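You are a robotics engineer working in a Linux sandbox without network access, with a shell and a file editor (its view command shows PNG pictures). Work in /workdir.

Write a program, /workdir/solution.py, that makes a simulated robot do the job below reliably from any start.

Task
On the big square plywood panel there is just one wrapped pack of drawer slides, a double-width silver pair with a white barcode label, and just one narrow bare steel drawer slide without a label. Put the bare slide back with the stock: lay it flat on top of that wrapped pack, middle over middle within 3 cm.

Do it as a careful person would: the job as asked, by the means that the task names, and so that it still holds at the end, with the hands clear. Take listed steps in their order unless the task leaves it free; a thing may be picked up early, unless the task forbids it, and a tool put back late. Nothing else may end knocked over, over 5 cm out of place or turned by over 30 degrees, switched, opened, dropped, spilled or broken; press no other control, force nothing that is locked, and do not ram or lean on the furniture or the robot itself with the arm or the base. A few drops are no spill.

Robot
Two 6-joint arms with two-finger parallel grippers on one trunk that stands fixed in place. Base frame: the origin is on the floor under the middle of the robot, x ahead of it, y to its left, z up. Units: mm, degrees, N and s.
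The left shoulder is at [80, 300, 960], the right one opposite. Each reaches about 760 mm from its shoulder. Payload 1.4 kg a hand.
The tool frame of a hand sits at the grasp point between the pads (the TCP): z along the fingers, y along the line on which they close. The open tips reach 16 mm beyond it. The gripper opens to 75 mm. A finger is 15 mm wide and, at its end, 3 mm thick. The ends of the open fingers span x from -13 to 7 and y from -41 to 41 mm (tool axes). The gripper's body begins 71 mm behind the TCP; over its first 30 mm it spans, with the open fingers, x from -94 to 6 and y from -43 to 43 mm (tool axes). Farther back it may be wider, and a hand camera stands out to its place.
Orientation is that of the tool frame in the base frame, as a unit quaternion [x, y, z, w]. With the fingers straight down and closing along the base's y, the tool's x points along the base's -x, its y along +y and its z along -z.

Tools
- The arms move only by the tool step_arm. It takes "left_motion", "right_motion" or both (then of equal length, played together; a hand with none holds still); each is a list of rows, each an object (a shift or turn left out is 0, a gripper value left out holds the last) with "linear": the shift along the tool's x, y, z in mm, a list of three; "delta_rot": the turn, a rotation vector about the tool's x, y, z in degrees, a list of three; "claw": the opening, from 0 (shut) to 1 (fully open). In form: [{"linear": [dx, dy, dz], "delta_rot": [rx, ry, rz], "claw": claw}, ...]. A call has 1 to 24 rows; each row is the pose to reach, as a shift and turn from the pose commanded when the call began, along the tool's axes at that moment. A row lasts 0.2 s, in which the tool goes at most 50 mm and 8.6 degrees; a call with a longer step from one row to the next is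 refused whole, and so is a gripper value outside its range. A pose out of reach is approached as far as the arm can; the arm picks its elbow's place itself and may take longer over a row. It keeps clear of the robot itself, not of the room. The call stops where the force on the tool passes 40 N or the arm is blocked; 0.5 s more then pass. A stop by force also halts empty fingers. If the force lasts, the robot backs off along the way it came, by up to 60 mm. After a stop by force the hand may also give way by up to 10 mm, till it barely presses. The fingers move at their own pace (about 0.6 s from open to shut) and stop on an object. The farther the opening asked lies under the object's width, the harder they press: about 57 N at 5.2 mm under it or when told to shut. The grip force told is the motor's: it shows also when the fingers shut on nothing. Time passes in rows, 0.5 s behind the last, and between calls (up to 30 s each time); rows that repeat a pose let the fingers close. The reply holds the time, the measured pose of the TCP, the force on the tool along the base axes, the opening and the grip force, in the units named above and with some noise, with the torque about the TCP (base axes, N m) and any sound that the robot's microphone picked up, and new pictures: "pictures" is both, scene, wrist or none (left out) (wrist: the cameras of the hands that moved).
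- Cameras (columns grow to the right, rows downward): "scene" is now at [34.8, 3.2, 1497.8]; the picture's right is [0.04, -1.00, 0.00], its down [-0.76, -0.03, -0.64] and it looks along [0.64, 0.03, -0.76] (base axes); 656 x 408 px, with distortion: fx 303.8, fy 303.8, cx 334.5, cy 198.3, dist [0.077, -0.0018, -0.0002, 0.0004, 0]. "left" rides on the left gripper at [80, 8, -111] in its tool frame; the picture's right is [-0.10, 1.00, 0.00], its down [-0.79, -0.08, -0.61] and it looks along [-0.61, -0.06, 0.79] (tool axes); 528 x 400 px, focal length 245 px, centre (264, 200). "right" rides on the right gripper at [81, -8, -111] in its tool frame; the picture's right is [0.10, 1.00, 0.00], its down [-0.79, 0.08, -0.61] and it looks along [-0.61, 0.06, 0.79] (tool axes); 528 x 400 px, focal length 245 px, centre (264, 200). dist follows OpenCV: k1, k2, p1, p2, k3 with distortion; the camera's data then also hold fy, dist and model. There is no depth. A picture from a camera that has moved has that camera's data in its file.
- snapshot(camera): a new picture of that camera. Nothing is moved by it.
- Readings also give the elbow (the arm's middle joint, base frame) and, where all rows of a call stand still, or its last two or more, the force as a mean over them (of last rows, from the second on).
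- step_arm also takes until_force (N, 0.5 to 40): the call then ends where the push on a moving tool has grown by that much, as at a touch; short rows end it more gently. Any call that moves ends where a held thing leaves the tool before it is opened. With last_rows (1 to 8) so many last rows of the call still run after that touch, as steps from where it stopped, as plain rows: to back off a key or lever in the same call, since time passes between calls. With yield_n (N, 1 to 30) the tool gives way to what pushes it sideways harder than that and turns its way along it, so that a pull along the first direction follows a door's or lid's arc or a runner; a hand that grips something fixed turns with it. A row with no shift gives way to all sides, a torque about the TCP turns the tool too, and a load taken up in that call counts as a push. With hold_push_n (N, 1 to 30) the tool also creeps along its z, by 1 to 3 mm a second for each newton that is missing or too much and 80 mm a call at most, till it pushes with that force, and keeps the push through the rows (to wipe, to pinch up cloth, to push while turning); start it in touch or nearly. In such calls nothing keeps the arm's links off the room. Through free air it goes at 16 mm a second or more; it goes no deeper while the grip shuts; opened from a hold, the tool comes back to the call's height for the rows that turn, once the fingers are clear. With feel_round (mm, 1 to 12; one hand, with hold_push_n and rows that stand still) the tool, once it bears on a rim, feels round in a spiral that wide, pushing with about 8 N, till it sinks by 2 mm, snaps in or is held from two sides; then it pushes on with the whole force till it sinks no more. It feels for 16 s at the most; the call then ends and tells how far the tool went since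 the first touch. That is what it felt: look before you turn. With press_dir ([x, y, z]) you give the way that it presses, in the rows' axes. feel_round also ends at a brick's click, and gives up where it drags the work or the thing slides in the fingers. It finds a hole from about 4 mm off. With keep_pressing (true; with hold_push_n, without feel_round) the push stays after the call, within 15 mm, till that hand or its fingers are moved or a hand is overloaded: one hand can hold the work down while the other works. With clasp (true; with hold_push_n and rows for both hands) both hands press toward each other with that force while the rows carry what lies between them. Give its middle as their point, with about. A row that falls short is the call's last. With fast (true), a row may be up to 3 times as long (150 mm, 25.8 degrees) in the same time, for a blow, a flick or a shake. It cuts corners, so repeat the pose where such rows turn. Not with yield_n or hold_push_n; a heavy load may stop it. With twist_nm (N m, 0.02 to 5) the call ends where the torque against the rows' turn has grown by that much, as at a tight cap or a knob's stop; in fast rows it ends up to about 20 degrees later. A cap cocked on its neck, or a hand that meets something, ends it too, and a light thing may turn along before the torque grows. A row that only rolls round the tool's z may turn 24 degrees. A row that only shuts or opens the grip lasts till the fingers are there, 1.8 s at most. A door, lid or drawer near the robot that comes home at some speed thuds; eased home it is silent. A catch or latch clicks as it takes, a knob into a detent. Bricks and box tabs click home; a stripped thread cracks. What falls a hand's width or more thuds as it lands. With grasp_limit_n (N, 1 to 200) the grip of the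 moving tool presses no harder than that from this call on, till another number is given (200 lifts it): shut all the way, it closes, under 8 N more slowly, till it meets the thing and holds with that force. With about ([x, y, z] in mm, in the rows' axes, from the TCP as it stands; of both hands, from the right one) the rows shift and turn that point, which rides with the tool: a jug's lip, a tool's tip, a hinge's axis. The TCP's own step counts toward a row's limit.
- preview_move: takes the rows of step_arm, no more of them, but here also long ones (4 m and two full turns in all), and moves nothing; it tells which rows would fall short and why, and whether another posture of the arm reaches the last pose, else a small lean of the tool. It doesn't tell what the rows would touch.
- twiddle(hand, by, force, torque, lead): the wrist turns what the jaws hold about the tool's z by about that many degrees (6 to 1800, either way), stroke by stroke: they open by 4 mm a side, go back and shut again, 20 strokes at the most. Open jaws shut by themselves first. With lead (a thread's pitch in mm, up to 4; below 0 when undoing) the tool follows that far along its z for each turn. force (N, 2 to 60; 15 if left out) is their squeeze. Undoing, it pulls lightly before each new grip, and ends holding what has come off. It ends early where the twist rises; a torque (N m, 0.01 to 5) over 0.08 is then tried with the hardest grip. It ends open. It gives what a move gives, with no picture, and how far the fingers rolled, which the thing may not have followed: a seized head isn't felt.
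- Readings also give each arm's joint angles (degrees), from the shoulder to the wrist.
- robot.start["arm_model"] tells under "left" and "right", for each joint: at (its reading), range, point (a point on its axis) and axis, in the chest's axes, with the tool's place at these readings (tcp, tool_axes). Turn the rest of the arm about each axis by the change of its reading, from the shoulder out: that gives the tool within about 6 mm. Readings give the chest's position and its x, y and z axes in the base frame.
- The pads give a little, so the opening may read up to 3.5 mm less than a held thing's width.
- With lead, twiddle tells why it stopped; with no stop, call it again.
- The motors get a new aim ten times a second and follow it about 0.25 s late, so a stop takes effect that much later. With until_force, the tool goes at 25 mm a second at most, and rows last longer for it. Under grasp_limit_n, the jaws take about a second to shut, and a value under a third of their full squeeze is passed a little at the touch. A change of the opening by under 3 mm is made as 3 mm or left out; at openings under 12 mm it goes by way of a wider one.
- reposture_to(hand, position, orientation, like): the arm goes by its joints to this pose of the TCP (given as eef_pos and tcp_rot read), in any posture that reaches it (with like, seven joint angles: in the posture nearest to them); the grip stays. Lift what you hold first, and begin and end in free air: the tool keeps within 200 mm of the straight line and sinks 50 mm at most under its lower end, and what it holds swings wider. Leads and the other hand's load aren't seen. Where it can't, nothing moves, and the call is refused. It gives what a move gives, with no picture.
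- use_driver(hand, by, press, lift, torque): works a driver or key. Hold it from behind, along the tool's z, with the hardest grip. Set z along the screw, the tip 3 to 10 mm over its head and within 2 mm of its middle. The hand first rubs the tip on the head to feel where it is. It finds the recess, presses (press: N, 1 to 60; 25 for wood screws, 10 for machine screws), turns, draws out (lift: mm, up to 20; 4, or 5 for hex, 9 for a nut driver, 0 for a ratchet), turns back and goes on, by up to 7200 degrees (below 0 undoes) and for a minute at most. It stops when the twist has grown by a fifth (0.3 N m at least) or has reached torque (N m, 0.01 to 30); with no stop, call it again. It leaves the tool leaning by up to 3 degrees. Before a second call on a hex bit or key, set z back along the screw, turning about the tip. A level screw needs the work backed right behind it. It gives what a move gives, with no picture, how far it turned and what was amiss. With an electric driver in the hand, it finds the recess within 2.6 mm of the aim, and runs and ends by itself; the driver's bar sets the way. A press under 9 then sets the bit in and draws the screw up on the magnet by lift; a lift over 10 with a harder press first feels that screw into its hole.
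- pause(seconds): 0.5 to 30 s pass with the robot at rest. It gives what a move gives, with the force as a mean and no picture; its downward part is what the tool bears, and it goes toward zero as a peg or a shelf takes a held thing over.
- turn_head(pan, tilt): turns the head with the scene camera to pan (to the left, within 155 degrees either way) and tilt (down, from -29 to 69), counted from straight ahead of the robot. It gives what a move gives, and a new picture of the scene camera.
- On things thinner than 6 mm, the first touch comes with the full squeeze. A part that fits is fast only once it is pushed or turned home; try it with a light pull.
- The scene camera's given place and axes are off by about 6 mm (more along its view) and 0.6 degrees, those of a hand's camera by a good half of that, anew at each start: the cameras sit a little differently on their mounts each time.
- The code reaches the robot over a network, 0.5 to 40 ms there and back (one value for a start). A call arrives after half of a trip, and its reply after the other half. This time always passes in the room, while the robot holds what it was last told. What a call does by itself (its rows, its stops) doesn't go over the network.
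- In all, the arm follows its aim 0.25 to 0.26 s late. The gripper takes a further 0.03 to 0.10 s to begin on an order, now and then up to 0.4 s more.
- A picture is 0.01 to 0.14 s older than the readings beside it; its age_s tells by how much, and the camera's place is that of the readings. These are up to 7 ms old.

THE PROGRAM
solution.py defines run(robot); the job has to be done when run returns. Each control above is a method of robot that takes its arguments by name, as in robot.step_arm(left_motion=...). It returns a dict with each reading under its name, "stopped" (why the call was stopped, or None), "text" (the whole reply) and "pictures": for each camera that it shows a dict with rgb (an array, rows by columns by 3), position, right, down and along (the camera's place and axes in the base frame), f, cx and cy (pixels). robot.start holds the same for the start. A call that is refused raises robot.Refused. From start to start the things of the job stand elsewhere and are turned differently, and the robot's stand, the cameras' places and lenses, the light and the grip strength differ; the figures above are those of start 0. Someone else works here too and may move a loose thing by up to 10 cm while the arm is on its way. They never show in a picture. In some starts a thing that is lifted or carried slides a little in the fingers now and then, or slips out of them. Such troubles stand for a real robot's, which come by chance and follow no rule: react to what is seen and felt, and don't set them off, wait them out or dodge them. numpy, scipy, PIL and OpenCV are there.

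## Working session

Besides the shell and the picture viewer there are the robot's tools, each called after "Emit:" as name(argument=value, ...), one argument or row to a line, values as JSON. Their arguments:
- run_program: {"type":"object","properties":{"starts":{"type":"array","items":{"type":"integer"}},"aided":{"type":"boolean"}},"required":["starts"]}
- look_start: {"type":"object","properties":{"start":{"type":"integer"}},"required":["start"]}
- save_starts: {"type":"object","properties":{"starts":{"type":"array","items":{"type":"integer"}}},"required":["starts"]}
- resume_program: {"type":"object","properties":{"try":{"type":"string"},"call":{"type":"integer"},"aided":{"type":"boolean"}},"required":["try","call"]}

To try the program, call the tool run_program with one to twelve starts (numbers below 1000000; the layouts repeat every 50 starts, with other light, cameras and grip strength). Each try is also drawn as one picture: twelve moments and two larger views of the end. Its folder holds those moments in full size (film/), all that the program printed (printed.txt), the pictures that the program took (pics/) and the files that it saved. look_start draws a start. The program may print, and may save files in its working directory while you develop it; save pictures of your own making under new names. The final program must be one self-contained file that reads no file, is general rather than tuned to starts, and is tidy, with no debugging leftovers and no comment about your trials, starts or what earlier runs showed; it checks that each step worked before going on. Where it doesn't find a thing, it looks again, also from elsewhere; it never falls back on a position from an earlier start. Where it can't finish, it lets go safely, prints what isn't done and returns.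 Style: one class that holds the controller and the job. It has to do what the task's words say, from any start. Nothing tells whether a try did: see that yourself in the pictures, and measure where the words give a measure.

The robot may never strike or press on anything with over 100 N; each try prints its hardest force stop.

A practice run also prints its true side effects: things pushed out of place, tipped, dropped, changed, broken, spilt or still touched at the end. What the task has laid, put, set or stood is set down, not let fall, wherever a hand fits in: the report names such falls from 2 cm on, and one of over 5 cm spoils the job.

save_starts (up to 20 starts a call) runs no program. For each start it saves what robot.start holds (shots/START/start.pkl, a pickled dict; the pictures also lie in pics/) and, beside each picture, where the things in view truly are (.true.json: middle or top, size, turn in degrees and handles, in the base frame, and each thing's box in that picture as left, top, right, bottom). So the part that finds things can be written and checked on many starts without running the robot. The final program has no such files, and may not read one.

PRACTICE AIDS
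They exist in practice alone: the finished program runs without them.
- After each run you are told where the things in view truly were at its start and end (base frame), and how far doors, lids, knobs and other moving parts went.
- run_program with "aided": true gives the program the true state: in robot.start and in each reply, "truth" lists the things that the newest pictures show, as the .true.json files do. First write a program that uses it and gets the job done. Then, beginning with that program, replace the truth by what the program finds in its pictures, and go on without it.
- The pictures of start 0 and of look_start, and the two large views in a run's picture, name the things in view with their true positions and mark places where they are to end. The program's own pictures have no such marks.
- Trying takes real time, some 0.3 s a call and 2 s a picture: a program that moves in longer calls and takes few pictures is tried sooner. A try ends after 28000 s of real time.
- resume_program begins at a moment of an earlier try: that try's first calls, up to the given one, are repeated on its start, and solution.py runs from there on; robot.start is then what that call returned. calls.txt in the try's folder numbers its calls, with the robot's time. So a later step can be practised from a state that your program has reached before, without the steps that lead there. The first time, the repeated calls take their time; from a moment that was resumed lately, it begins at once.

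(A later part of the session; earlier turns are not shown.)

```bash
cd /workdir; ls; ls src runs; cat src/core.py
```

```text
base.py
edges.json
feas.py
feas2.py
feas3.py
kin.py
mk.py
mont.py
pics
runs
shots
solution.py
src
start0
tab.py
vis0.py
runs:
002_start1
004_start8
005_start25
006_start8
007_start14
008_start14

src:
core.py
plantest.py
"""Lay the bare drawer slide on top of the wrapped pack, middle over middle."""
import cv2
import numpy as np
from scipy.spatial.transform import Rotation

# The work (mm).
PANEL_Z = 932.0
SLIDE_LENGTH, SLIDE_WIDTH, SLIDE_HEIGHT = 500.0, 45.0, 13.0
PACK_LENGTH, PACK_WIDTH, PACK_HEIGHT = 505.0, 93.0, 15.0
PACK_TOP = PANEL_Z + PACK_HEIGHT
SLIDE_WEIGHT = 5.4

# The arms (mm). Model joints: azimuth, shoulder, elbow, wrist pitch, wrist swing, roll.
SIDES = {"left": 1, "right": -1}
SHOULDER_OFFSET, UPPER_ARM, FOREARM, WRIST, HAND, TCP_OFFSET = 20.0, 264.0, 252.3, 73.8, 167.3, 44.3
JOINT_LOW = np.array([-140.0, -80.0, 10.0, -95.0, -84.0, -115.0])
JOINT_HIGH = np.array([140.0, 110.0, 155.0, 99.0, 84.0, 115.0])
JOINT_STIFFNESS = np.array([80.0, 80.0, 80.0, 10.0, 10.0, 10.0])
PARK_JOINTS = np.array([62.0, -8.0, 80.0, 80.0, 0.0, 30.0])
# Outer corners of the gripper's body and of its camera, in the tool frame.
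HAND_HULL = np.array([[x, y, -71.0] for x in (-94, 6) for y in (-46, 46)]
                     + [[102.0, y, -100.0] for y in (-28, 28)])
CARRY_Z = PACK_TOP + 32.0
HOVER = 42.0


class Retry(Exception):
    """A step did not work out; the job looks at the scene afresh."""


class SlideStacker:
    """Controller and job.

    A bar pose is (x, y, z, heading, roll, pitch): the slide's middle as it would lie flat, the
    height of its lowest long edge, and its turns. Roll tips it about that edge. A grip is
    (hand, lean, offset): the fingers close across the slide, leaning along it.
    """

    def __init__(self, robot):
        self.robot = robot
        self.reply = robot.start
        self.aim = {hand: self.tool_reading(hand) for hand in SIDES}
        self.load = 0.0
        self.pack = None
        self.slide = None
        self.edge = None
        self.obstacles = np.zeros((0, 2))

    # ------------------------------------------------------------------ geometry

    @staticmethod
    def unit(heading):
        angle = np.radians(heading)
        return np.stack([np.cos(angle), np.sin(angle)], -1)

    @staticmethod
    def wrap(angle, period=360.0):
        return (angle + period / 2) % period - period / 2

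    @staticmethod
    def turn(axes, *angles):
        angles = np.stack(np.broadcast_arrays(*angles), -1)
        matrices = Rotation.from_euler(axes, angles.reshape(-1, len(axes)), degrees=True).as_matrix()
        return matrices.reshape(angles.shape[:-1] + (3, 3))

    @staticmethod
    def stack(*columns):
        return np.stack(np.broadcast_arrays(*columns), -1).astype(float)

    @staticmethod
    def arm_root(hand):
        return np.array([60.0, 300.0 * SIDES[hand], 960.0])

    def joints(self, hand, position, axes):
        """Inverse kinematics; gives the joints and the span from shoulder to wrist."""
        x, y, z = axes[..., 0], axes[..., 1], axes[..., 2]
        wrist = position - HAND * z - TCP_OFFSET * x - self.arm_root(hand)
        azimuth = np.arctan2(wrist[..., 1], wrist[..., 0])
        out = self.stack(np.cos(azimuth), np.sin(azimuth), 0)
        pitch = np.arctan2((z * out).sum(-1), z[..., 2]) % (2 * np.pi)
        reach = np.hypot(wrist[..., 0], wrist[..., 1]) - SHOULDER_OFFSET - WRIST * np.sin(pitch)
        rise = wrist[..., 2] - WRIST * np.cos(pitch)
        span = np.hypot(reach, rise)
        elbow = np.arccos(np.clip((span ** 2 - UPPER_ARM ** 2 - FOREARM ** 2) / (2 * UPPER_ARM * FOREARM),
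                                  -1, np.cos(np.radians(JOINT_LOW[2] + 2))))
        shoulder = np.arctan2(reach, rise) - np.arctan2(FOREARM * np.sin(elbow), UPPER_ARM + FOREARM * np.cos(elbow))
        swing = np.arcsin(np.clip(z[..., 1] * out[..., 0] - z[..., 0] * out[..., 1], -1, 1))
        swing_axis = out * np.cos(pitch)[..., None] - self.stack(0, 0, np.sin(pitch))
        roll = np.arctan2((y * swing_axis).sum(-1), (x * swing_axis).sum(-1))
        return np.degrees(self.stack(azimuth, shoulder, elbow, pitch - shoulder - elbow, swing, roll)), span

    def forward(self, hand, joints):
        azimuth, shoulder, elbow, bend, swing, roll = np.radians(joints)
        out = np.array([np.cos(azimuth), np.sin(azimuth), 0.0])

        def link(angle):
            return out * np.sin(angle) + [0.0, 0.0, np.cos(angle)]

        pitch = shoulder + elbow + bend
        wrist = (self.arm_root(hand) + SHOULDER_OFFSET * out + UPPER_ARM * link(shoulder)
                 + FOREARM * link(shoulder + elbow) + WRIST * link(pitch))
        z = link(pitch) * np.cos(swing) + np.array([-out[1], out[0], 0.0]) * np.sin(swing)
        swing_axis = link(pitch + np.pi / 2)
        x = swing_axis * np.cos(roll) - np.cross(z, swing_axis) * np.sin(roll)
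        return wrist + HAND * z + TCP_OFFSET * x, np.stack([x, np.cross(z, x), z], 1)

    def strain(self, hand, position, axes):
        """0 for an easy pose, 1 at the limit of the arm."""
        joints, span = self.joints(hand, position, axes)
        parts = [(span - 488) / 24, (joints[..., 3] - 85) / 12, (np.abs(joints[..., 5]) - 102) / 10,
                 (np.abs(joints[..., 4]) - 60) / 15, (joints[..., 2] - 135) / 15]
        return np.maximum(np.max(parts, 0), 0)

    def seat(self, lean, offset):
        """Place of the TCP in the slide's axes, from the middle of its underside."""
        cos, sin = np.cos(np.radians(lean)), np.sin(np.radians(lean))
        return self.stack(offset - 3 * cos - 11 * sin, 0, 16 * cos + np.maximum(7 * sin, -13 * sin))

    def underside(self, bar):
        """Axes of the slide, and the way from the point of a bar pose to the middle of its underside."""
        axes = self.turn("ZYX", bar[..., 3], bar[..., 5], bar[..., 4])
        flat = self.turn("Z", bar[..., 3])
        return axes, np.sign(bar[..., 4:5]) * SLIDE_WIDTH / 2 * (axes[..., 1] - flat[..., 1])

    def tool_pose(self, grip, bar):
        _, lean, offset = grip
        axes, shift = self.underside(bar)
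        position = bar[..., :3] + shift + (axes @ self.seat(lean, offset)[..., None])[..., 0]
        return position, axes @ self.turn("Y", 180.0 - lean)

    def bar_strain(self, grip, bar):
        return self.strain(grip[0], *self.tool_pose(grip, bar))

    def hand_bottom(self, grip, bar):
        position, axes = self.tool_pose(grip, bar)
        return position[..., 2] + (axes[..., 2, :] @ HAND_HULL.T).min(-1)

    def gap(self, bar, points, length=SLIDE_LENGTH, width=SLIDE_WIDTH):
        """Distance from a bar's outline to the nearest of the points."""
        if not len(points):
            return np.full(bar.shape[:-1], np.inf)
        away = points - bar[..., None, :2]
        along = np.abs((away * self.unit(bar[..., None, 3])).sum(-1)) - length / 2
        across = np.abs((away * self.unit(bar[..., None, 3] + 90)).sum(-1)) - width / 2
        return np.hypot(np.maximum(along, 0), np.maximum(across, 0)).min(-1)

    def outline(self, bar, length, width):
        grid = self.stack(np.linspace(-length / 2, length / 2, 21)[:, None], [-width / 2, 0, width / 2])
        return bar[:2] + grid.reshape(-1, 2) @ np.array([self.unit(bar[3]), self.unit(bar[3] + 90)])

    def inside_edge(self, point):
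        """How far a point lies behind the panel's front edge."""
        return point[..., 0] - self.edge[0] - self.edge[1] * point[..., 1]

    # ------------------------------------------------------------------ motion

    def tool_reading(self, hand):
        return (np.array(self.reply[hand + "_eef_pos"], float),
                Rotation.from_quat(self.reply[hand + "_tcp_rot"]).as_matrix())

    def bar_reading(self, grip, near):
        position, axes = self.tool_reading(grip[0])
        heading, pitch, roll = Rotation.from_matrix(axes @ self.turn("Y", grip[1] - 180.0)).as_euler("ZYX", degrees=True)
        bar = np.array([0, 0, 0, near[3] + self.wrap(heading - near[3]), roll, pitch])
        bar[:3] = position - self.tool_pose(grip, bar)[0]
        return bar

    def motor_aim(self, hand, position, axes, load):
        """The command, within the joints' ranges, under which the soft arm bears a load at this pose."""
        joints = np.clip(self.joints(hand, position, axes)[0], JOINT_LOW, JOINT_HIGH)
        height = self.forward(hand, joints)[0][2]
        levers = np.array([self.forward(hand, joints + step)[0][2] - height for step in 0.01 * np.eye(6)])
        sag = np.degrees(load * levers / 1000 / np.radians(0.01) / JOINT_STIFFNESS)
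        return self.forward(hand, np.clip(joints + sag, JOINT_LOW, JOINT_HIGH))

    def play(self, hand, poses, step=30.0, claw=None, pictures=None, rest=0):
        """Run the tool through poses, at most step mm a row."""
        rows, last = [], self.aim[hand]
        for position, axes in poses:
            turn = Rotation.from_matrix(last[1].T @ axes).as_rotvec(degrees=True)
            count = int(max(np.linalg.norm(position - last[0]) / step, np.linalg.norm(turn) / min(step / 4, 7.5))) + 1
            rows += [(last[0] + (position - last[0]) * part,
                      last[1] @ Rotation.from_rotvec(turn * part, degrees=True).as_matrix())
                     for part in np.arange(1, count + 1) / count]
            last = (position, axes)
        rows += [last] * rest
        for first in range(0, len(rows), 24):
            origin, frame = self.aim[hand]
            chunk = rows[first:first + 24]
            motion = [{"linear": (frame.T @ (position - origin)).tolist(),
                       "delta_rot": Rotation.from_matrix(frame.T @ axes).as_rotvec(degrees=True).tolist(),
                       **({} if claw is None else {"claw": claw})} for position, axes in chunk]
            wanted = {"pictures": pictures} if pictures and first + 24 >= len(rows) else {}
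            self.reply = self.robot.step_arm(**{hand + "_motion": motion}, **wanted)
            self.aim[hand] = chunk[-1]
            if self.reply["stopped"] or "out of reach" in self.reply["text"]:
                self.aim[hand] = self.tool_reading(hand)
            if self.reply["stopped"]:
                raise Retry(self.reply["stopped"])

    def transit(self, hand, joints, **options):
        """Move the empty hand by its joints, high over the panel."""
        start = self.joints(hand, *self.aim[hand])[0]
        count = int(np.abs(joints - start).sum() / 9) + 2
        floor = min(self.aim[hand][0][2], self.forward(hand, joints)[0][2])
        poses = []
        for part in np.arange(1, count + 1) / count:
            position, axes = self.forward(hand, start + (joints - start) * part)
            if part < 1:
                position[2] = max(position[2], min(floor + 300 * min(part, 1 - part), PANEL_Z + 125))
            poses.append(self.motor_aim(hand, position, axes, 0.0))
        self.play(hand, poses, step=45.0, **options)

    def park(self, hand):
        position, axes = self.aim[hand]
        if position[2] < PANEL_Z + 40:
            self.play(hand, [self.motor_aim(hand, position + [0, 0, rise], axes, 0.0)
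                             for rise in np.linspace(0, PANEL_Z + 70 - position[2], 5)[1:]])
        side = SIDES[hand]
        joints = PARK_JOINTS * [side, 1, 1, 1, side, side]
        if np.linalg.norm(self.forward(hand, joints)[0] - self.aim[hand][0]) > 5:
            self.transit(hand, joints)

    def move(self, grip, bars, load=0.0, step=12.0, **options):
        """Take the hand through bar poses, while the load that it makes up for goes over to load."""
        bars = np.atleast_2d(bars)
        loads = np.linspace(self.load, load, min(len(bars), 3) + 1)[1:]
        poses = [self.motor_aim(grip[0], *self.tool_pose(grip, bar), loads[min(index, len(loads) - 1)])
                 for index, bar in enumerate(bars)]
        self.load = load
        self.play(grip[0], poses, step=step, **options)

    def settle(self, grip, bar, load=0.0, **options):
        """Go to a bar pose and take out the error that the readings show; gives the trim used."""
        self.move(grip, bar, load)
        trim = np.clip(bar - self.bar_reading(grip, bar), [-15, -15, -15, -4, -4, -4], [15, 15, 15, 4, 4, 4])
        self.move(grip, bar + trim, load, **options)
        return trim

    def touch_down(self, grip, bar, **options):
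        """Lower the hand till it lags behind its command, so that it rests lightly on what is below."""
        bar = bar.copy()
        self.move(grip, bar + [0, 0, 8, 0, 0, 0], self.load, step=8.0)
        bar[2] -= 6
        give = 4 + 0.012 * np.linalg.norm(bar[:2] - self.arm_root(grip[0])[:2])
        for _ in range(5):
            self.move(grip, bar, -1.0, step=6.0)
            lag = self.bar_reading(grip, bar)[2] - bar[2]
            if lag > give:
                bar[2] += lag - give
                self.move(grip, bar, -1.0, step=6.0, **options)
                return bar
            bar[2] -= max(give - lag + 2, 7)
        raise Retry("nothing was felt under the hand")

    def set_fingers(self, hand, opening, **options):
        self.play(hand, [self.aim[hand]], claw=opening / 75.0, **options)

    def holding(self, hand):
        return abs(self.reply[hand + "_grip_width"] - SLIDE_WIDTH) < 3.5

    # ------------------------------------------------------------------ planning

    def grasp_options(self, grip, spots, heading):
        """Cost and roll of the best way to take a slide that lies at each of the spots."""
        rolls = np.array([0, -4, 4, -8, 8])
        bars = self.stack(spots[:, None, 0], spots[:, None, 1], PANEL_Z, heading, rolls, 0)
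        strain = self.bar_strain(grip, bars)
        above = np.min([self.bar_strain(grip, bars + [0, 0, HOVER, 0, extra, 0]) for extra in (-14, 0, 14)], 0)
        cost = 25 * strain ** 2 + 8 * above ** 2 + 0.25 * rolls ** 2 + 0.004 * grip[1] ** 2
        cost[(strain > 1) | (above > 1.2)] = np.inf
        return cost.min(1), rolls[cost.argmin(1)]

    def laying_option(self, grip, heading):
        """Cost and bar pose of the best way to lay the slide on the pack: in line, and little tipped."""
        skew, roll, short = np.meshgrid([0, -4, 4, -15, 15, -30, 30, -50, 50, -70, 70, 90],
                                        np.arange(-68, 69, 2), [0, 6, 12], indexing="ij")
        final = heading + self.wrap(self.pack[3] + skew - heading, 180)
        toward = self.arm_root(grip[0])[:2] - self.pack[:2]
        spot = self.pack[:2] + short[..., None] * toward / np.linalg.norm(toward)
        bars = self.stack(spot[..., 0], spot[..., 1], PACK_TOP, final, roll, 0)
        strain = self.bar_strain(grip, bars)
        cost = (0.7 * np.abs(roll) + 1.2 * np.maximum(np.abs(roll) - 50, 0) + 4 * np.abs(skew)
                + 2.5 * short + 30 * strain ** 2)
        cost[(strain > 1) | (self.hand_bottom(grip, bars) < PACK_TOP + 6)] = np.inf
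        best = np.unravel_index(cost.argmin(), cost.shape)
        return cost[best], bars[best]

    def grips(self, offsets=(0,)):
        for hand in SIDES:
            for heading in self.slide[3] + np.array([0, 180]):
                for lean in range(-30, 36, 5):
                    for offset in offsets:
                        yield (hand, lean, offset), self.wrap(heading)

    def free_spots(self):
        """Places on the panel to which the slide can be moved straight, without turning it."""
        along, across = np.meshgrid(np.arange(-340, 341, 20), [0, -20, -40, -70, 15], indexing="ij")
        heading = self.slide[3]
        inward = self.unit(heading + 90) * np.sign(self.unit(heading + 90)[0])
        moves = along.reshape(-1, 1) * self.unit(heading) + across.reshape(-1, 1) * inward
        ways = self.slide[:2] + moves[:, None] * np.linspace(0.2, 1, 5)[:, None]
        bars = self.stack(ways[..., 0], ways[..., 1], 0, heading, 0, 0)
        things = np.vstack([self.obstacles, self.outline(self.pack, PACK_LENGTH + 40, PACK_WIDTH + 8)])
        free = self.gap(bars, things).min(1) >= min(25, self.gap(self.slide, things) - 1)
        free &= self.inside_edge(ways[:, -1]) >= min(45, self.inside_edge(self.slide) - 3)
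        free &= np.linalg.norm(moves, axis=1) > 25
        effort = 0.03 * np.abs(along) + 0.1 * np.abs(across)
        return ways[free, -1], effort.ravel()[free]

    def plan(self):
        """The next thing to do: lay the slide on the pack, or first shift it to where that is easier."""
        spots, effort = self.free_spots()
        spots = np.vstack([self.slide[:2], spots])
        worth = np.full(len(spots), np.inf)
        best = (np.inf, None)
        for grip, heading in self.grips():
            laying, goal = self.laying_option(grip, heading)
            if np.isfinite(laying):
                taking, rolls = self.grasp_options(grip, spots, heading)
                worth = np.minimum(worth, taking + laying)
                if taking[0] + laying < best[0]:
                    start = self.stack(*spots[0], PANEL_Z, heading, rolls[0], 0)
                    best = (taking[0] + laying, ("lay", grip, start, goal))
        worth[1:] += effort + 22
        useful = np.flatnonzero(worth < best[0])
        if len(useful):
            useful = np.r_[0, useful[useful > 0]]
            for grip, heading in self.grips((0, -60, 60, -110, 110, -160, 160, -195, 195, -225, 225)):
                if np.isinf(self.grasp_options(grip, spots[:1], heading)[0][0]):
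                    continue
                taking, rolls = self.grasp_options(grip, spots[useful], heading)
                cost = worth[useful] + 0.5 * (taking + taking[0]) + 0.02 * abs(grip[2])
                pick = 1 + cost[1:].argmin()
                if cost[pick] < best[0]:
                    start, goal = (self.stack(*spots[useful[i]], PANEL_Z, heading, rolls[i], 0) for i in (0, pick))
                    best = (cost[pick], ("shift", grip, start, goal))
        return best

    def tipped(self, grip, bars):
        """The way through bars with the least roll that keeps it in reach; the first and last roll stay."""
        rolls = np.arange(-70, 71, 2.0)
        grid = np.repeat(bars[:, None], len(rolls), 1)
        grid[..., 4] = rolls
        strain = self.bar_strain(grip, grid)
        cost = 60 * strain ** 2 + 0.05 * np.abs(rolls)
        bend = 0.1 * (rolls[:, None] - rolls) ** 2
        total, choices = 0.1 * (rolls - bars[0, 4]) ** 2, []
        for row in cost[1:]:
            choices.append((total + bend).argmin(1))
            total = (total + bend).min(1) + row
        index = [np.abs(rolls - bars[-1, 4]).argmin()]
        for choice in reversed(choices):
            index.insert(0, choice[index[0]])
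        way = bars.copy()
        way[1:-1, 4] = rolls[index[1:-1]]
        return way, strain[np.arange(len(bars)), index].max()

    def route(self, grip, start, goal):
        """Bar poses that lift the slide and carry it over the goal, clear of what stands about."""
        robot_parts = np.array([[150.0, y] for y in range(-400, 401, 50)])
        things = np.vstack([self.obstacles, robot_parts])
        lifted, above = start.copy(), goal.copy()
        lifted[2] = above[2] = CARRY_Z
        along = self.unit(start[3]) * ((goal - start)[:2] @ self.unit(start[3]))
        best = (np.inf, None)
        for shift in ((goal - start)[:2] / 2, along, (goal - start)[:2] - along):
            for turned in (0.5, 0.0, 1.0):
                via = lifted + self.stack(*shift, 0, turned * (goal - start)[3], 0, 0)
                corners = np.array([start, lifted, via, above])
                length = np.r_[0, np.cumsum(np.linalg.norm(np.diff(corners, axis=0) * [1, 1, 2, 4, 0, 0], axis=1) + 1)]
                marks = np.unique(np.r_[np.arange(0, length[-1] - 5, 17.0), length[-1]])
                way, strain = self.tipped(grip, np.array([np.interp(marks, length, column) for column in corners.T]).T)
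                cost = (5 * max(70 - self.gap(way, things).min(), 0) + 200 * max(strain - 1, 0)
                        + 0.05 * length[-1] + 0.1 * np.abs(way[:, 4]).mean())
                if cost < best[0]:
                    best = (cost, way)
        return best[1]

    def hover(self, grip, bar, height):
        """The pose that high over a bar pose, rolled as far as the arm needs."""
        bars = bar + self.stack(0, 0, height, 0, np.arange(-16, 17, 2), 0)
        return bars[(self.bar_strain(grip, bars) ** 2 + 0.04 * np.abs(bars[:, 4] - bar[4])).argmin()]
```

```bash
cd /workdir; cat src/plantest.py; cat base.py; cat vis0.py; cat mk.py; cat shots/0/pics/000_scene.true.json; cat shots/0/pics/000_scene.json; cat shots/0/pics/000_left.json
```

```text
import sys,json,pickle,time;sys.path.insert(0,'src')
from core import *
E=json.load(open('edges.json'));E.update({'2':512,'25':515,'27':322,'36':315,'1':320,'9':320,'33':320,'37':520})
class R: pass
for s in map(int,sys.argv[1:]) if len(sys.argv)>1 else range(40):
    r=R();r.start=pickle.load(open(f'shots/{s}/start.pkl','rb'));j=SlideStacker(r)
    t=json.load(open(f'shots/{s}/pics/000_scene.true.json'))['things']
    j.slide=np.array([*t[0]['centre'][:2],932,t[0]['yaw'],0,0]);j.pack=np.array([*t[1]['centre'][:2],932,t[1]['yaw'],0,0]);j.edge=(E[str(s)],0)
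    t0=time.time();out=f'{s:2d} S{j.slide[:2]} P{j.pack[[0,1,3]]}'
    for k in range(3):
        c,p=j.plan()
        if p is None: out+=' NONE';break
        out+=f' | {c:.0f} {p[0]} {p[1]} h{p[2][3]:.0f} r{p[2][4]:.0f} ->{p[3][[0,1,3,4]].round()}'
        if p[0]=='lay':
            w=j.route(*p[1:]);out+=f' n{len(w)} st{j.bar_strain(p[1],w).max():.1f}';break
        j.slide[:2]=p[3][:2]
    print(out.replace('. ',' ').replace('  ',' '),f'{time.time()-t0:.1f}s')
import numpy as np,pickle,time
from scipy.spatial.transform import Rotation as Rot
def tool(yaw,lean,roll=0):
    return Rot.from_euler('ZXY',[yaw,roll,180-lean],degrees=True).as_matrix()
L1,L2,L3,L4,OFF=264.0,252.3,73.8,167.3,44.3
SIDE=dict(left=1,right=-1)
def ik(side,p,R):
    x,y,z=R[...,0],R[...,1],R[...,2]
    W=p-L4*z-OFF*x-np.array([60,300*side,960.])
    az=np.arctan2(W[...,1],W[...,0])
    u=np.stack([np.cos(az),np.sin(az),0*az],-1);n=np.stack([-np.sin(az),np.cos(az),0*az],-1)
    zu,zn,zz=(z*u).sum(-1),(z*n).sum(-1),z[...,2]
    pitch=np.arctan2(zu,zz)%(2*np.pi)
    r=np.hypot(W[...,0],W[...,1])-20-L3*np.sin(pitch);h=W[...,2]-L3*np.cos(pitch)
    D=np.hypot(r,h)
    el=np.arccos(np.clip((D*D-L1*L1-L2*L2)/(2*L1*L2),-1,1))
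    sh=np.arctan2(r,h)-np.arctan2(L2*np.sin(el),L1+L2*np.cos(el))
    a6=u*np.cos(pitch)[...,None]+np.array([0,0,-1.])*np.sin(pitch)[...,None]
    q7=np.arctan2((y*a6).sum(-1),(x*a6).sum(-1))
    return np.degrees(np.stack([az,sh,el,pitch-sh-el,np.arcsin(zn),q7],-1)),D
def fk(side,q):
    az,sh,el,w,sw,ro=np.radians(q)
    u=np.array([np.cos(az),np.sin(az),0]);n=np.array([-u[1],u[0],0]);up=np.array([0,0,1.])
    d=lambda a:u*np.sin(a)+up*np.cos(a)
    pitch=sh+el+w
    W=np.array([60,300*side,960.])+20*u+L1*d(sh)+L2*d(sh+el)+L3*d(pitch)
    z=d(pitch)*np.cos(sw)+n*np.sin(sw);a6=d(pitch+np.pi/2);b=np.cross(z,a6)
    x=a6*np.cos(ro)-b*np.sin(ro);y=np.cross(z,x)
    return W+L4*z+OFF*x,np.stack([x,y,z],1)
class B:
    def __init__(s,robot):
        s.r=robot;s.last=robot.start;s.log=[]
        s.cmd={h:s.meas(h) for h in('left','right')}
    def meas(s,h):
        return np.array(s.last[h+'_eef_pos'],float),Rot.from_quat(s.last[h+'_tcp_rot']).as_matrix()
    def truth(s,name='drawer slide',rep=None):
        for t in (rep or s.last).get('truth',[]):
            if t['name']==name: return t
    def rec(s,rep,tag=''):
        s.last=rep;s.log.append((tag,rep,dict(s.cmd)));return rep
    def play(s,h,poses,claw=None,tag='',**kw):
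        while poses:
            ch,poses=poses[:24],poses[24:]
            p0,R0=s.cmd[h]
            rows=[dict(linear=(R0.T@(a-p0)).tolist(),delta_rot=Rot.from_matrix(R0.T@b).as_rotvec(degrees=True).tolist()) for a,b in ch]
            if claw is not None:
                for r in rows:r['claw']=claw
            k=dict(kw)
            if poses:k.pop('pictures',None)
            rep=s.r.step_arm(**{h+'_motion':rows},**k)
            s.cmd[h]=ch[-1];s.rec(rep,tag)
            if rep['stopped'] or 'out of reach' in rep['text']:
                print('   !!',[l for l in rep['text'].split('\n') if 'reach' in l or 'stopped' in l])
                s.cmd[h]=s.meas(h);break
        if tag: s.show(h,tag)
        return rep
    def go(s,h,p,R=None,mm=30,deg=6,hold=0,**kw):
        p0,R0=s.cmd[h];p=np.array(p,float);R=R0 if R is None else R
        rv=Rot.from_matrix(R0.T@R).as_rotvec(degrees=True)
        n=int(max(1,np.ceil(max(np.linalg.norm(p-p0)/mm,np.linalg.norm(rv)/deg))))
        poses=[(p0+(p-p0)*k/n,R0@Rot.from_rotvec(rv*k/n,degrees=True).as_matrix()) for k in range(1,n+1)]
        return s.play(h,poses+[poses[-1]]*hold,**kw)
    def swing(s,h,p,R,**kw):
        a=ik(SIDE[h],*s.cmd[h])[0];b=ik(SIDE[h],np.array(p,float),R)[0]
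        n=int(np.abs(b-a).sum()/8)+2
        return s.play(h,[fk(SIDE[h],a+(b-a)*k/n) for k in range(1,n+1)],**kw)
    def settle(s,h,p,R,n=2,**kw):
        for i in range(n):
            m,M=s.meas(h);c,C=s.cmd[h]
            s.go(h,c+p-m,R@M.T@C,mm=10,deg=3,**(kw if i==n-1 else {}))
    def show(s,h,tag):
        p,R=s.meas(h);cp,cR=s.cmd[h];r=s.last
        t=s.truth() if r.get('pictures') else None
        print(f"{tag:8s} p={p} lag={np.round(p-cp,1)} rlag={np.round(Rot.from_matrix(R@cR.T).as_rotvec(degrees=True),1)} F={r[h+'_force']} w={r[h+'_grip_width']} q245={[r[h+'_joint angles'][i] for i in(1,3,4)]}")
        if t: print('      slide',t['centre'],t['yaw'],t['tilt'],t['foot_top_z'],'pack',[s.truth('wrapped drawer slide pack')[k] for k in('centre','yaw')],'rails',[(s.truth(n) or {}).get('now') for n in('slide inner rail','slide middle rail')])
    def save(s):
        pickle.dump(s.log,open('log.pkl','wb'))
import numpy as np,cv2,pickle,json
def project(pic,P):
    d=P-pic['position'];z=d@pic['along'];x=d@pic['right']/z;y=d@pic['down']/z
    k=pic.get('dist')
    if k is not None:
        r=x*x+y*y;g=1+k[0]*r+k[1]*r*r+k[4]*r**3
        x,y=x*g+2*k[2]*x*y+k[3]*(r+2*x*x),y*g+k[2]*(r+2*y*y)+2*k[3]*x*y
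    return np.stack([pic['cx']+pic['f']*x,pic['cy']+pic.get('fy',pic['f'])*y],-1)
def top(pic,img,z,step=3,x0=150,x1=1150,y0=-750,y1=750):
    X,Y=np.meshgrid(np.arange(x1,x0,-step),np.arange(y1,y0,-step),indexing='ij')
    uv=project(pic,np.stack([X,Y,z+0*X],-1).astype(float)).astype(np.float32)
    return cv2.remap(img,uv[...,0],uv[...,1],cv2.INTER_LINEAR)
if __name__=='__main__':
    E={}
    for s in range(40):
        d=pickle.load(open(f'shots/{s}/start.pkl','rb'));pic=d['pictures']['scene']
        t=json.load(open(f'shots/{s}/pics/000_scene.true.json'))['things']
        im=top(pic,pic['rgb'],932,1,200,700,-100,60).astype(float)
        prof=np.median(im[...,0],1)
        e=700-np.max(np.nonzero(prof>0.5*prof.max()))
        E[s]=int(e);print(s,e,t[0]['centre'][0]-e,end=' | ')
    json.dump(E,open('edges.json','w'))
import cv2,numpy as np,sys
out,cols=sys.argv[1],int(sys.argv[2]);ims=[cv2.imread(f) for f in sys.argv[3:]]
for im,f in zip(ims,sys.argv[3:]): cv2.putText(im,f.split('/')[-1][:-4],(5,15),0,0.5,(0,255,0),1)
H=max(i.shape[0] for i in ims);W=max(i.shape[1] for i in ims)
ims=[cv2.copyMakeBorder(i,0,H-i.shape[0],0,W-i.shape[1],0) for i in ims]
while len(ims)%cols: ims.append(np.zeros((H,W,3),np.uint8))
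cv2.imwrite(out,np.vstack([np.hstack(ims[i:i+cols]) for i in range(0,len(ims),cols)]))
{"time_s": 0.0, "things": [{"name": "drawer slide", "centre": [555.0, -196.0, 938.0], "size": [500.0, 45.0, 13.0], "yaw": 90.0, "tilt": 0, "foot_top_z": [932.0, 945.0], "box": [322, 174, 534, 198]}, {"name": "wrapped drawer slide pack", "centre": [662.0, 108.0, 939.0], "size": [545.0, 101.0, 15.0], "yaw": -88.0, "tilt": 0, "foot_top_z": [932.0, 947.0], "box": [194, 136, 412, 168]}, {"name": "slide inner rail", "centre": [555.0, -201.0, 942.0], "handles": [[555.0, -442.0, 941.0]], "moves": "slides", "axis": [0.0, -1.0, 0.0], "now": -0.0, "shut_open": [0.0, 240.0], "box": [323, 176, 537, 193]}, {"name": "slide middle rail", "centre": [555.0, -196.0, 936.0], "moves": "slides", "axis": [0.0, -1.0, 0.0], "now": 0.0, "shut_open": [0.0, 240.0], "box": [324, 176, 532, 194]}]}{"position": [34.8, 3.2, 1497.8], "right": [0.0402, -0.9992, 0.0], "down": [-0.7642, -0.0307, -0.6443], "along": [0.6437, 0.0259, -0.7648], "f": 303.8, "cx": 334.5, "cy": 198.3, "fy": 303.8, "dist": [0.077, -0.0018, -0.0002, 0.0004, 0], "model": "radial", "age_s": 0.044}{"position": [226.8, 308.0, 994.3], "right": [0.1063, 0.9943, 0.0072], "down": [0.7797, -0.0879, 0.6199], "along": [0.617, -0.0603, -0.7846], "f": 244.6, "cx": 264.0, "cy": 200.0, "age_s": 0.025}
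```

View /workdir/start0/pics/000_scene.png

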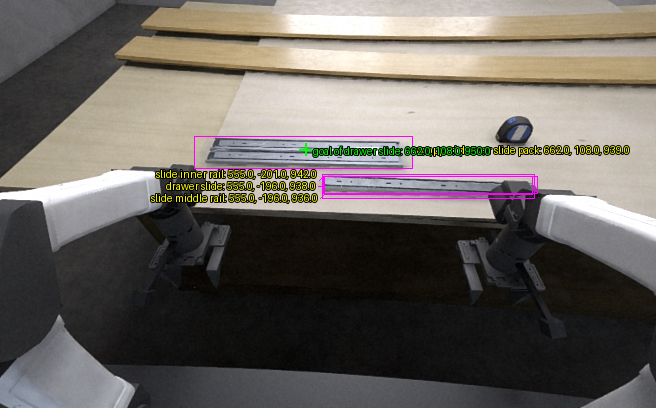

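```bash
cd /workdir; nproc; python src/plantest.py 2>&1 | cut -c1-220; cat solution.py | tail -60
```

```text
2
 0 S[ 555 -196.] P[662 108 -88.] | 67 lay ('right', -25, 0) h-90 r8 ->[662 108 -88 50.] n26 st1.1 1.2s
 1 S[ 452 -190.] P[600 26 86.] | 26 lay ('right', 35, 0) h90 r0 ->[600 26 86 -30.] n22 st0.7 0.7s
 2 S[540 -64.] P[756 86 -99.] | 113 shift ('right', -25, 195) h-90 r8 ->[540 116 -90  4.] | 66 lay ('left', 35, 0) h-90 r4 ->[756 86 -99 58.] n20 st0.7 1.6s
 3 S[ 526 -129.] P[763 -21 -80.] | 75 lay ('right', 30, 0) h90 r-4 ->[763 -21 100 -66.] n22 st0.5 0.6s
 4 S[ 359 -280.] P[591 -62 96.] | 18 lay ('right', -15, 0) h-90 r0 ->[591 -62 -84 24.] n26 st0.7 0.5s
 5 S[ 417 -205.] P[654 179 109.] | 49 shift ('right', 10, 0) h90 r0 ->[ 417 -105  90  0.] | 23 lay ('left', 35, 0) h-90 r0 ->[654 179 -71 26.] n29 st0.6 2.2s
 6 S[ 421 -123.] P[562 -71 -85.] | 13 lay ('right', -20, 0) h-90 r0 ->[562 -71 -85 16.] n16 st0.7 0.7s
 7 S[467 -38.] P[648 205 95.] | 26 lay ('left', 35, 0) h-90 r0 ->[648 205 -85 28.] n25 st0.6 0.7s
 8 S[ 390 -105.] P[637 220 -86.] | 22 lay ('left', 30, 0) h-90 r0 ->[637 220 -86 26.] n31 st0.8 0.6s
 9 S[ 430 -215.] P[588 -4 -81.] | 21 lay ('right', -15, 0) h-90 r0 ->[588 -4 -81 28.] n23 st0.7 0.7s
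10 S[ 370 -248.] P[529 77 97.] | 22 lay ('right', 35, 0) h90 r0 ->[529 77 97 -24.] n28 st0.7 0.6s
11 S[ 357 -219.] P[522 184 -85.] | 32 shift ('right', 0, 0) h90 r0 ->[ 357 -159  90  0.] | 8 lay ('left', 35, 0) h-90 r0 ->[522 184 -85  4.] n29 st0.8 1.7s
12 S[ 528 -111.] P[ 770 136 -124.] | 138 shift ('left', -15, 195) h90 r-4 ->[528 129 90 -8.] | 87 lay ('left', 15, 0) h-90 r8 ->[ 770 136 -124  66.] n23 st0.6 1.5s
13 S[ 366 -206.] P[572 84 103.] | 27 lay ('right', -30, 0) h-90 r0 ->[572 84 -77 32.] n28 st0.7 0.5s
14 S[375 135.] P[611 164 81.] | 19 lay ('left', 10, 0) h-90 r0 ->[611 164 -99 26.] n21 st0.7 0.5s
15 S[ 404 -227.] P[554 116 90.] | 29 lay ('right', 35, 0) h90 r0 ->[554 116 90 -34.] n29 st0.7 0.6s
16 S[587 -55.] P[805 80 75.] | 209 shift ('left', -30, 195) h90 r-8 ->[547 85 90 -8.] | 134 lay ('left', 25, 0) h-90 r8 ->[ 805  80 -105  68.] n22 st1.3 2.0s
17 S[599 -84.] P[ 736  82 -101.] NONE 1.0s
18 S[422 -39.] P[564 -2 91.] | 20 lay ('left', 35, 0) h-90 r0 ->[564 -2 -89 20.] n16 st0.8 0.6s
19 S[ 368 -138.] P[581 52 -77.] | 16 lay ('left', 35, 0) h-90 r0 ->[581 52 -77 16.] n24 st0.8 0.5s
20 S[ 428 -127.] P[656 191 -72.] | 33 lay ('left', 35, 0) h-90 r4 ->[656 191 -72 26.] n30 st0.6 0.6s
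21 S[ 406 -135.] P[575 276 -93.] | 23 lay ('left', 35, 0) h-90 r4 ->[575 276 -93 20.] n33 st0.7 0.6s
22 S[ 366 -124.] P[627 158 114.] | 18 lay ('left', 35, 0) h-90 r0 ->[627 158 -66 18.] n30 st0.8 0.5s
23 S[ 381 -161.] P[553 96 -92.] | 18 lay ('left', 35, 0) h-90 r4 ->[553 96 -92 12.] n25 st0.8 0.5s
24 S[417 -85.] P[612 129 77.] | 25 lay ('left', 35, 0) h-90 r0 ->[ 612 129 -103  28.] n24 st0.8 0.6s
25 S[544 -39.] P[812 102 -92.] | 151 shift ('left', -25, 110) h90 r-4 ->[544 121 90 -8.] | 107 lay ('left', 30, 0) h-90 r8 ->[812 102 -92 68.] n23 st1.1 1.5s
26 S[ 387 -209.] P[561 -39 78.] | 14 lay ('right', 35, 0) h90 r0 ->[561 -39 78 -12.] n21 st0.9 0.6s
27 S[ 397 -188.] P[576 -6 -86.] | 21 lay ('right', -30, 0) h-90 r0 ->[576 -6 -86 18.] n22 st0.9 0.6s
28 S[ 397 -298.] P[548 18 -90.] | 22 lay ('right', 20, 0) h90 r0 ->[548 18 90 -28.] n28 st0.7 0.6s
29 S[ 500 -105.] P[719 -13 84.] | 43 lay ('right', -25, 0) h-90 r0 ->[719 -13 -96 50.] n21 st0.8 0.5s
30 S[504 -74.] P[710 118 114.] | 69 shift ('right', -20, 160) h-90 r4 ->[504 66 -90  0.] | 35 lay ('left', 35, 0) h-90 r0 ->[710 118 -66 42.] n21 st0.6 1.6s
31 S[ 460 -151.] P[585 88 -82.] | 31 lay ('right', 35, 0) h90 r0 ->[585 88 98 -36.] n23 st0.7 0.7s
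32 S[444 -64.] P[663 176 -95.] | 30 lay ('left', 35, 0) h-90 r0 ->[663 176 -95 34.] n26 st0.8 0.8s
33 S[437 -77.] P[593 -1 99.] | 23 lay ('left', 35, 0) h-90 r0 ->[593 -1 -81 26.] n17 st0.6 0.7s
34 S[ 369 -204.] P[515 198  2.] | 36 lay ('right', 35, 0) h90 r0 ->[515 198  2 44.] n39 st0.5 0.6s
35 S[ 356 -105.] P[657 191 75.] | 28 lay ('left', 25, 0) h-90 r0 ->[ 657 191 -105  36.] n32 st0.7 0.6s
36 S[ 344 -140.] P[ 620  81 -108.] | 27 lay ('left', 30, 0) h-90 r0 ->[ 620  81 -108  32.] n28 st0.8 0.6s
37 S[ 586 -141.] P[809 101 77.] NONE 1.0s
38 S[ 414 -236.] P[636 125 -82.] | 41 lay ('right', -25, 0) h-90 r0 ->[636 125 -82 50.] n32 st0.7 0.6s
39 S[ 375 -136.] P[592 86 -93.] | 20 lay ('left', 35, 0) h-90 r0 ->[592 86 -93 22.] n25 st0.6 0.5s
        s.r=robot;s.last=robot.start;s.log=[]
        s.cmd={h:s.meas(h) for h in('left','right')}
    def meas(s,h):
        return np.array(s.last[h+'_eef_pos'],float),Rot.from_quat(s.last[h+'_tcp_rot']).as_matrix()
    def truth(s,name='drawer slide',rep=None):
        for t in (rep or s.last).get('truth',[]):
            if t['name']==name: return t
    def rec(s,rep,tag=''):
        s.last=rep;s.log.append((tag,rep,dict(s.cmd)));return rep
    def play(s,h,poses,claw=None,tag='',**kw):
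        while poses:
            ch,poses=poses[:24],poses[24:]
            p0,R0=s.cmd[h]
            rows=[dict(linear=(R0.T@(a-p0)).tolist(),delta_rot=Rot.from_matrix(R0.T@b).as_rotvec(degrees=True).tolist()) for a,b in ch]
            if claw is not None:
                for r in rows:r['claw']=claw
            k=dict(kw)
            if poses:k.pop('pictures',None)
            rep=s.r.step_arm(**{h+'_motion':rows},**k)
            s.cmd[h]=ch[-1];s.rec(rep,tag)
            if rep['stopped'] or 'out of reach' in rep['text']:
                print('   !!',[l for l in rep['text'].split('\n') if 'reach' in l or 'stopped' in l])
                s.cmd[h]=s.meas(h);break
        if tag: s.show(h,tag)
        return rep
    def go(s,h,p,R=None,mm=30,deg=6,hold=0,**kw):
        p0,R0=s.cmd[h];p=np.array(p,float);R=R0 if R is None else R
        rv=Rot.from_matrix(R0.T@R).as_rotvec(degrees=True)
        n=int(max(1,np.ceil(max(np.linalg.norm(p-p0)/mm,np.linalg.norm(rv)/deg))))
        poses=[(p0+(p-p0)*k/n,R0@Rot.from_rotvec(rv*k/n,degrees=True).as_matrix()) for k in range(1,n+1)]
        return s.play(h,poses+[poses[-1]]*hold,**kw)
    def swing(s,h,p,R,**kw):
        a=ik(SIDE[h],*s.cmd[h])[0];b=ik(SIDE[h],np.array(p,float),R)[0]
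        n=int(np.abs(b-a).sum()/8)+2
        return s.play(h,[fk(SIDE[h],a+(b-a)*k/n) for k in range(1,n+1)],**kw)
    def settle(s,h,p,R,n=2,**kw):
        for i in range(n):
            m,M=s.meas(h);c,C=s.cmd[h]
            s.go(h,c+p-m,R@M.T@C,mm=10,deg=3,**(kw if i==n-1 else {}))
    def show(s,h,tag):
        p,R=s.meas(h);cp,cR=s.cmd[h];r=s.last
        t=s.truth() if r.get('pictures') else None
        print(f"{tag:8s} p={p} lag={np.round(p-cp,1)} rlag={np.round(Rot.from_matrix(R@cR.T).as_rotvec(degrees=True),1)} F={r[h+'_force']} w={r[h+'_grip_width']} q245={[r[h+'_joint angles'][i] for i in(1,3,4)]}")
        if t: print('      slide',t['centre'],t['yaw'],t['tilt'],t['foot_top_z'],'pack',[s.truth('wrapped drawer slide pack')[k] for k in('centre','yaw')],'rails',[(s.truth(n) or {}).get('now') for n in('slide inner rail','slide middle rail')])
    def save(s):
        pickle.dump(s.log,open('log.pkl','wb'))
def run(robot):
    b=B(robot);h='left'
    b.rec(robot.turn_head(pan=0,tilt=48))
    for d,lean in((0,20),(15,20),(-15,20),(30,20),(-30,20),(45,20)):
        S=np.array(b.truth()['centre']);yaw=b.truth()['yaw']-180
        R=tool(yaw,lean);g=S-d*np.array([np.cos(np.radians(yaw)),np.sin(np.radians(yaw)),0]);g[2]=949
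        b.swing(h,g+[0,0,45],R,claw=1)
        b.go(h,g-[0,0,8],R,mm=8)
        b.go(h,b.cmd[h][0],claw=0,tag='grip',pictures='both')
        b.go(h,g+[0,0,55],R,mm=8,hold=8,tag=f'lift{d}',pictures='both')
        b.go(h,g-[0,0,5],R,mm=8)
        b.go(h,b.cmd[h][0],claw=1)
        b.go(h,g+[0,0,45],R,mm=15,pictures='scene')
    b.save()
```

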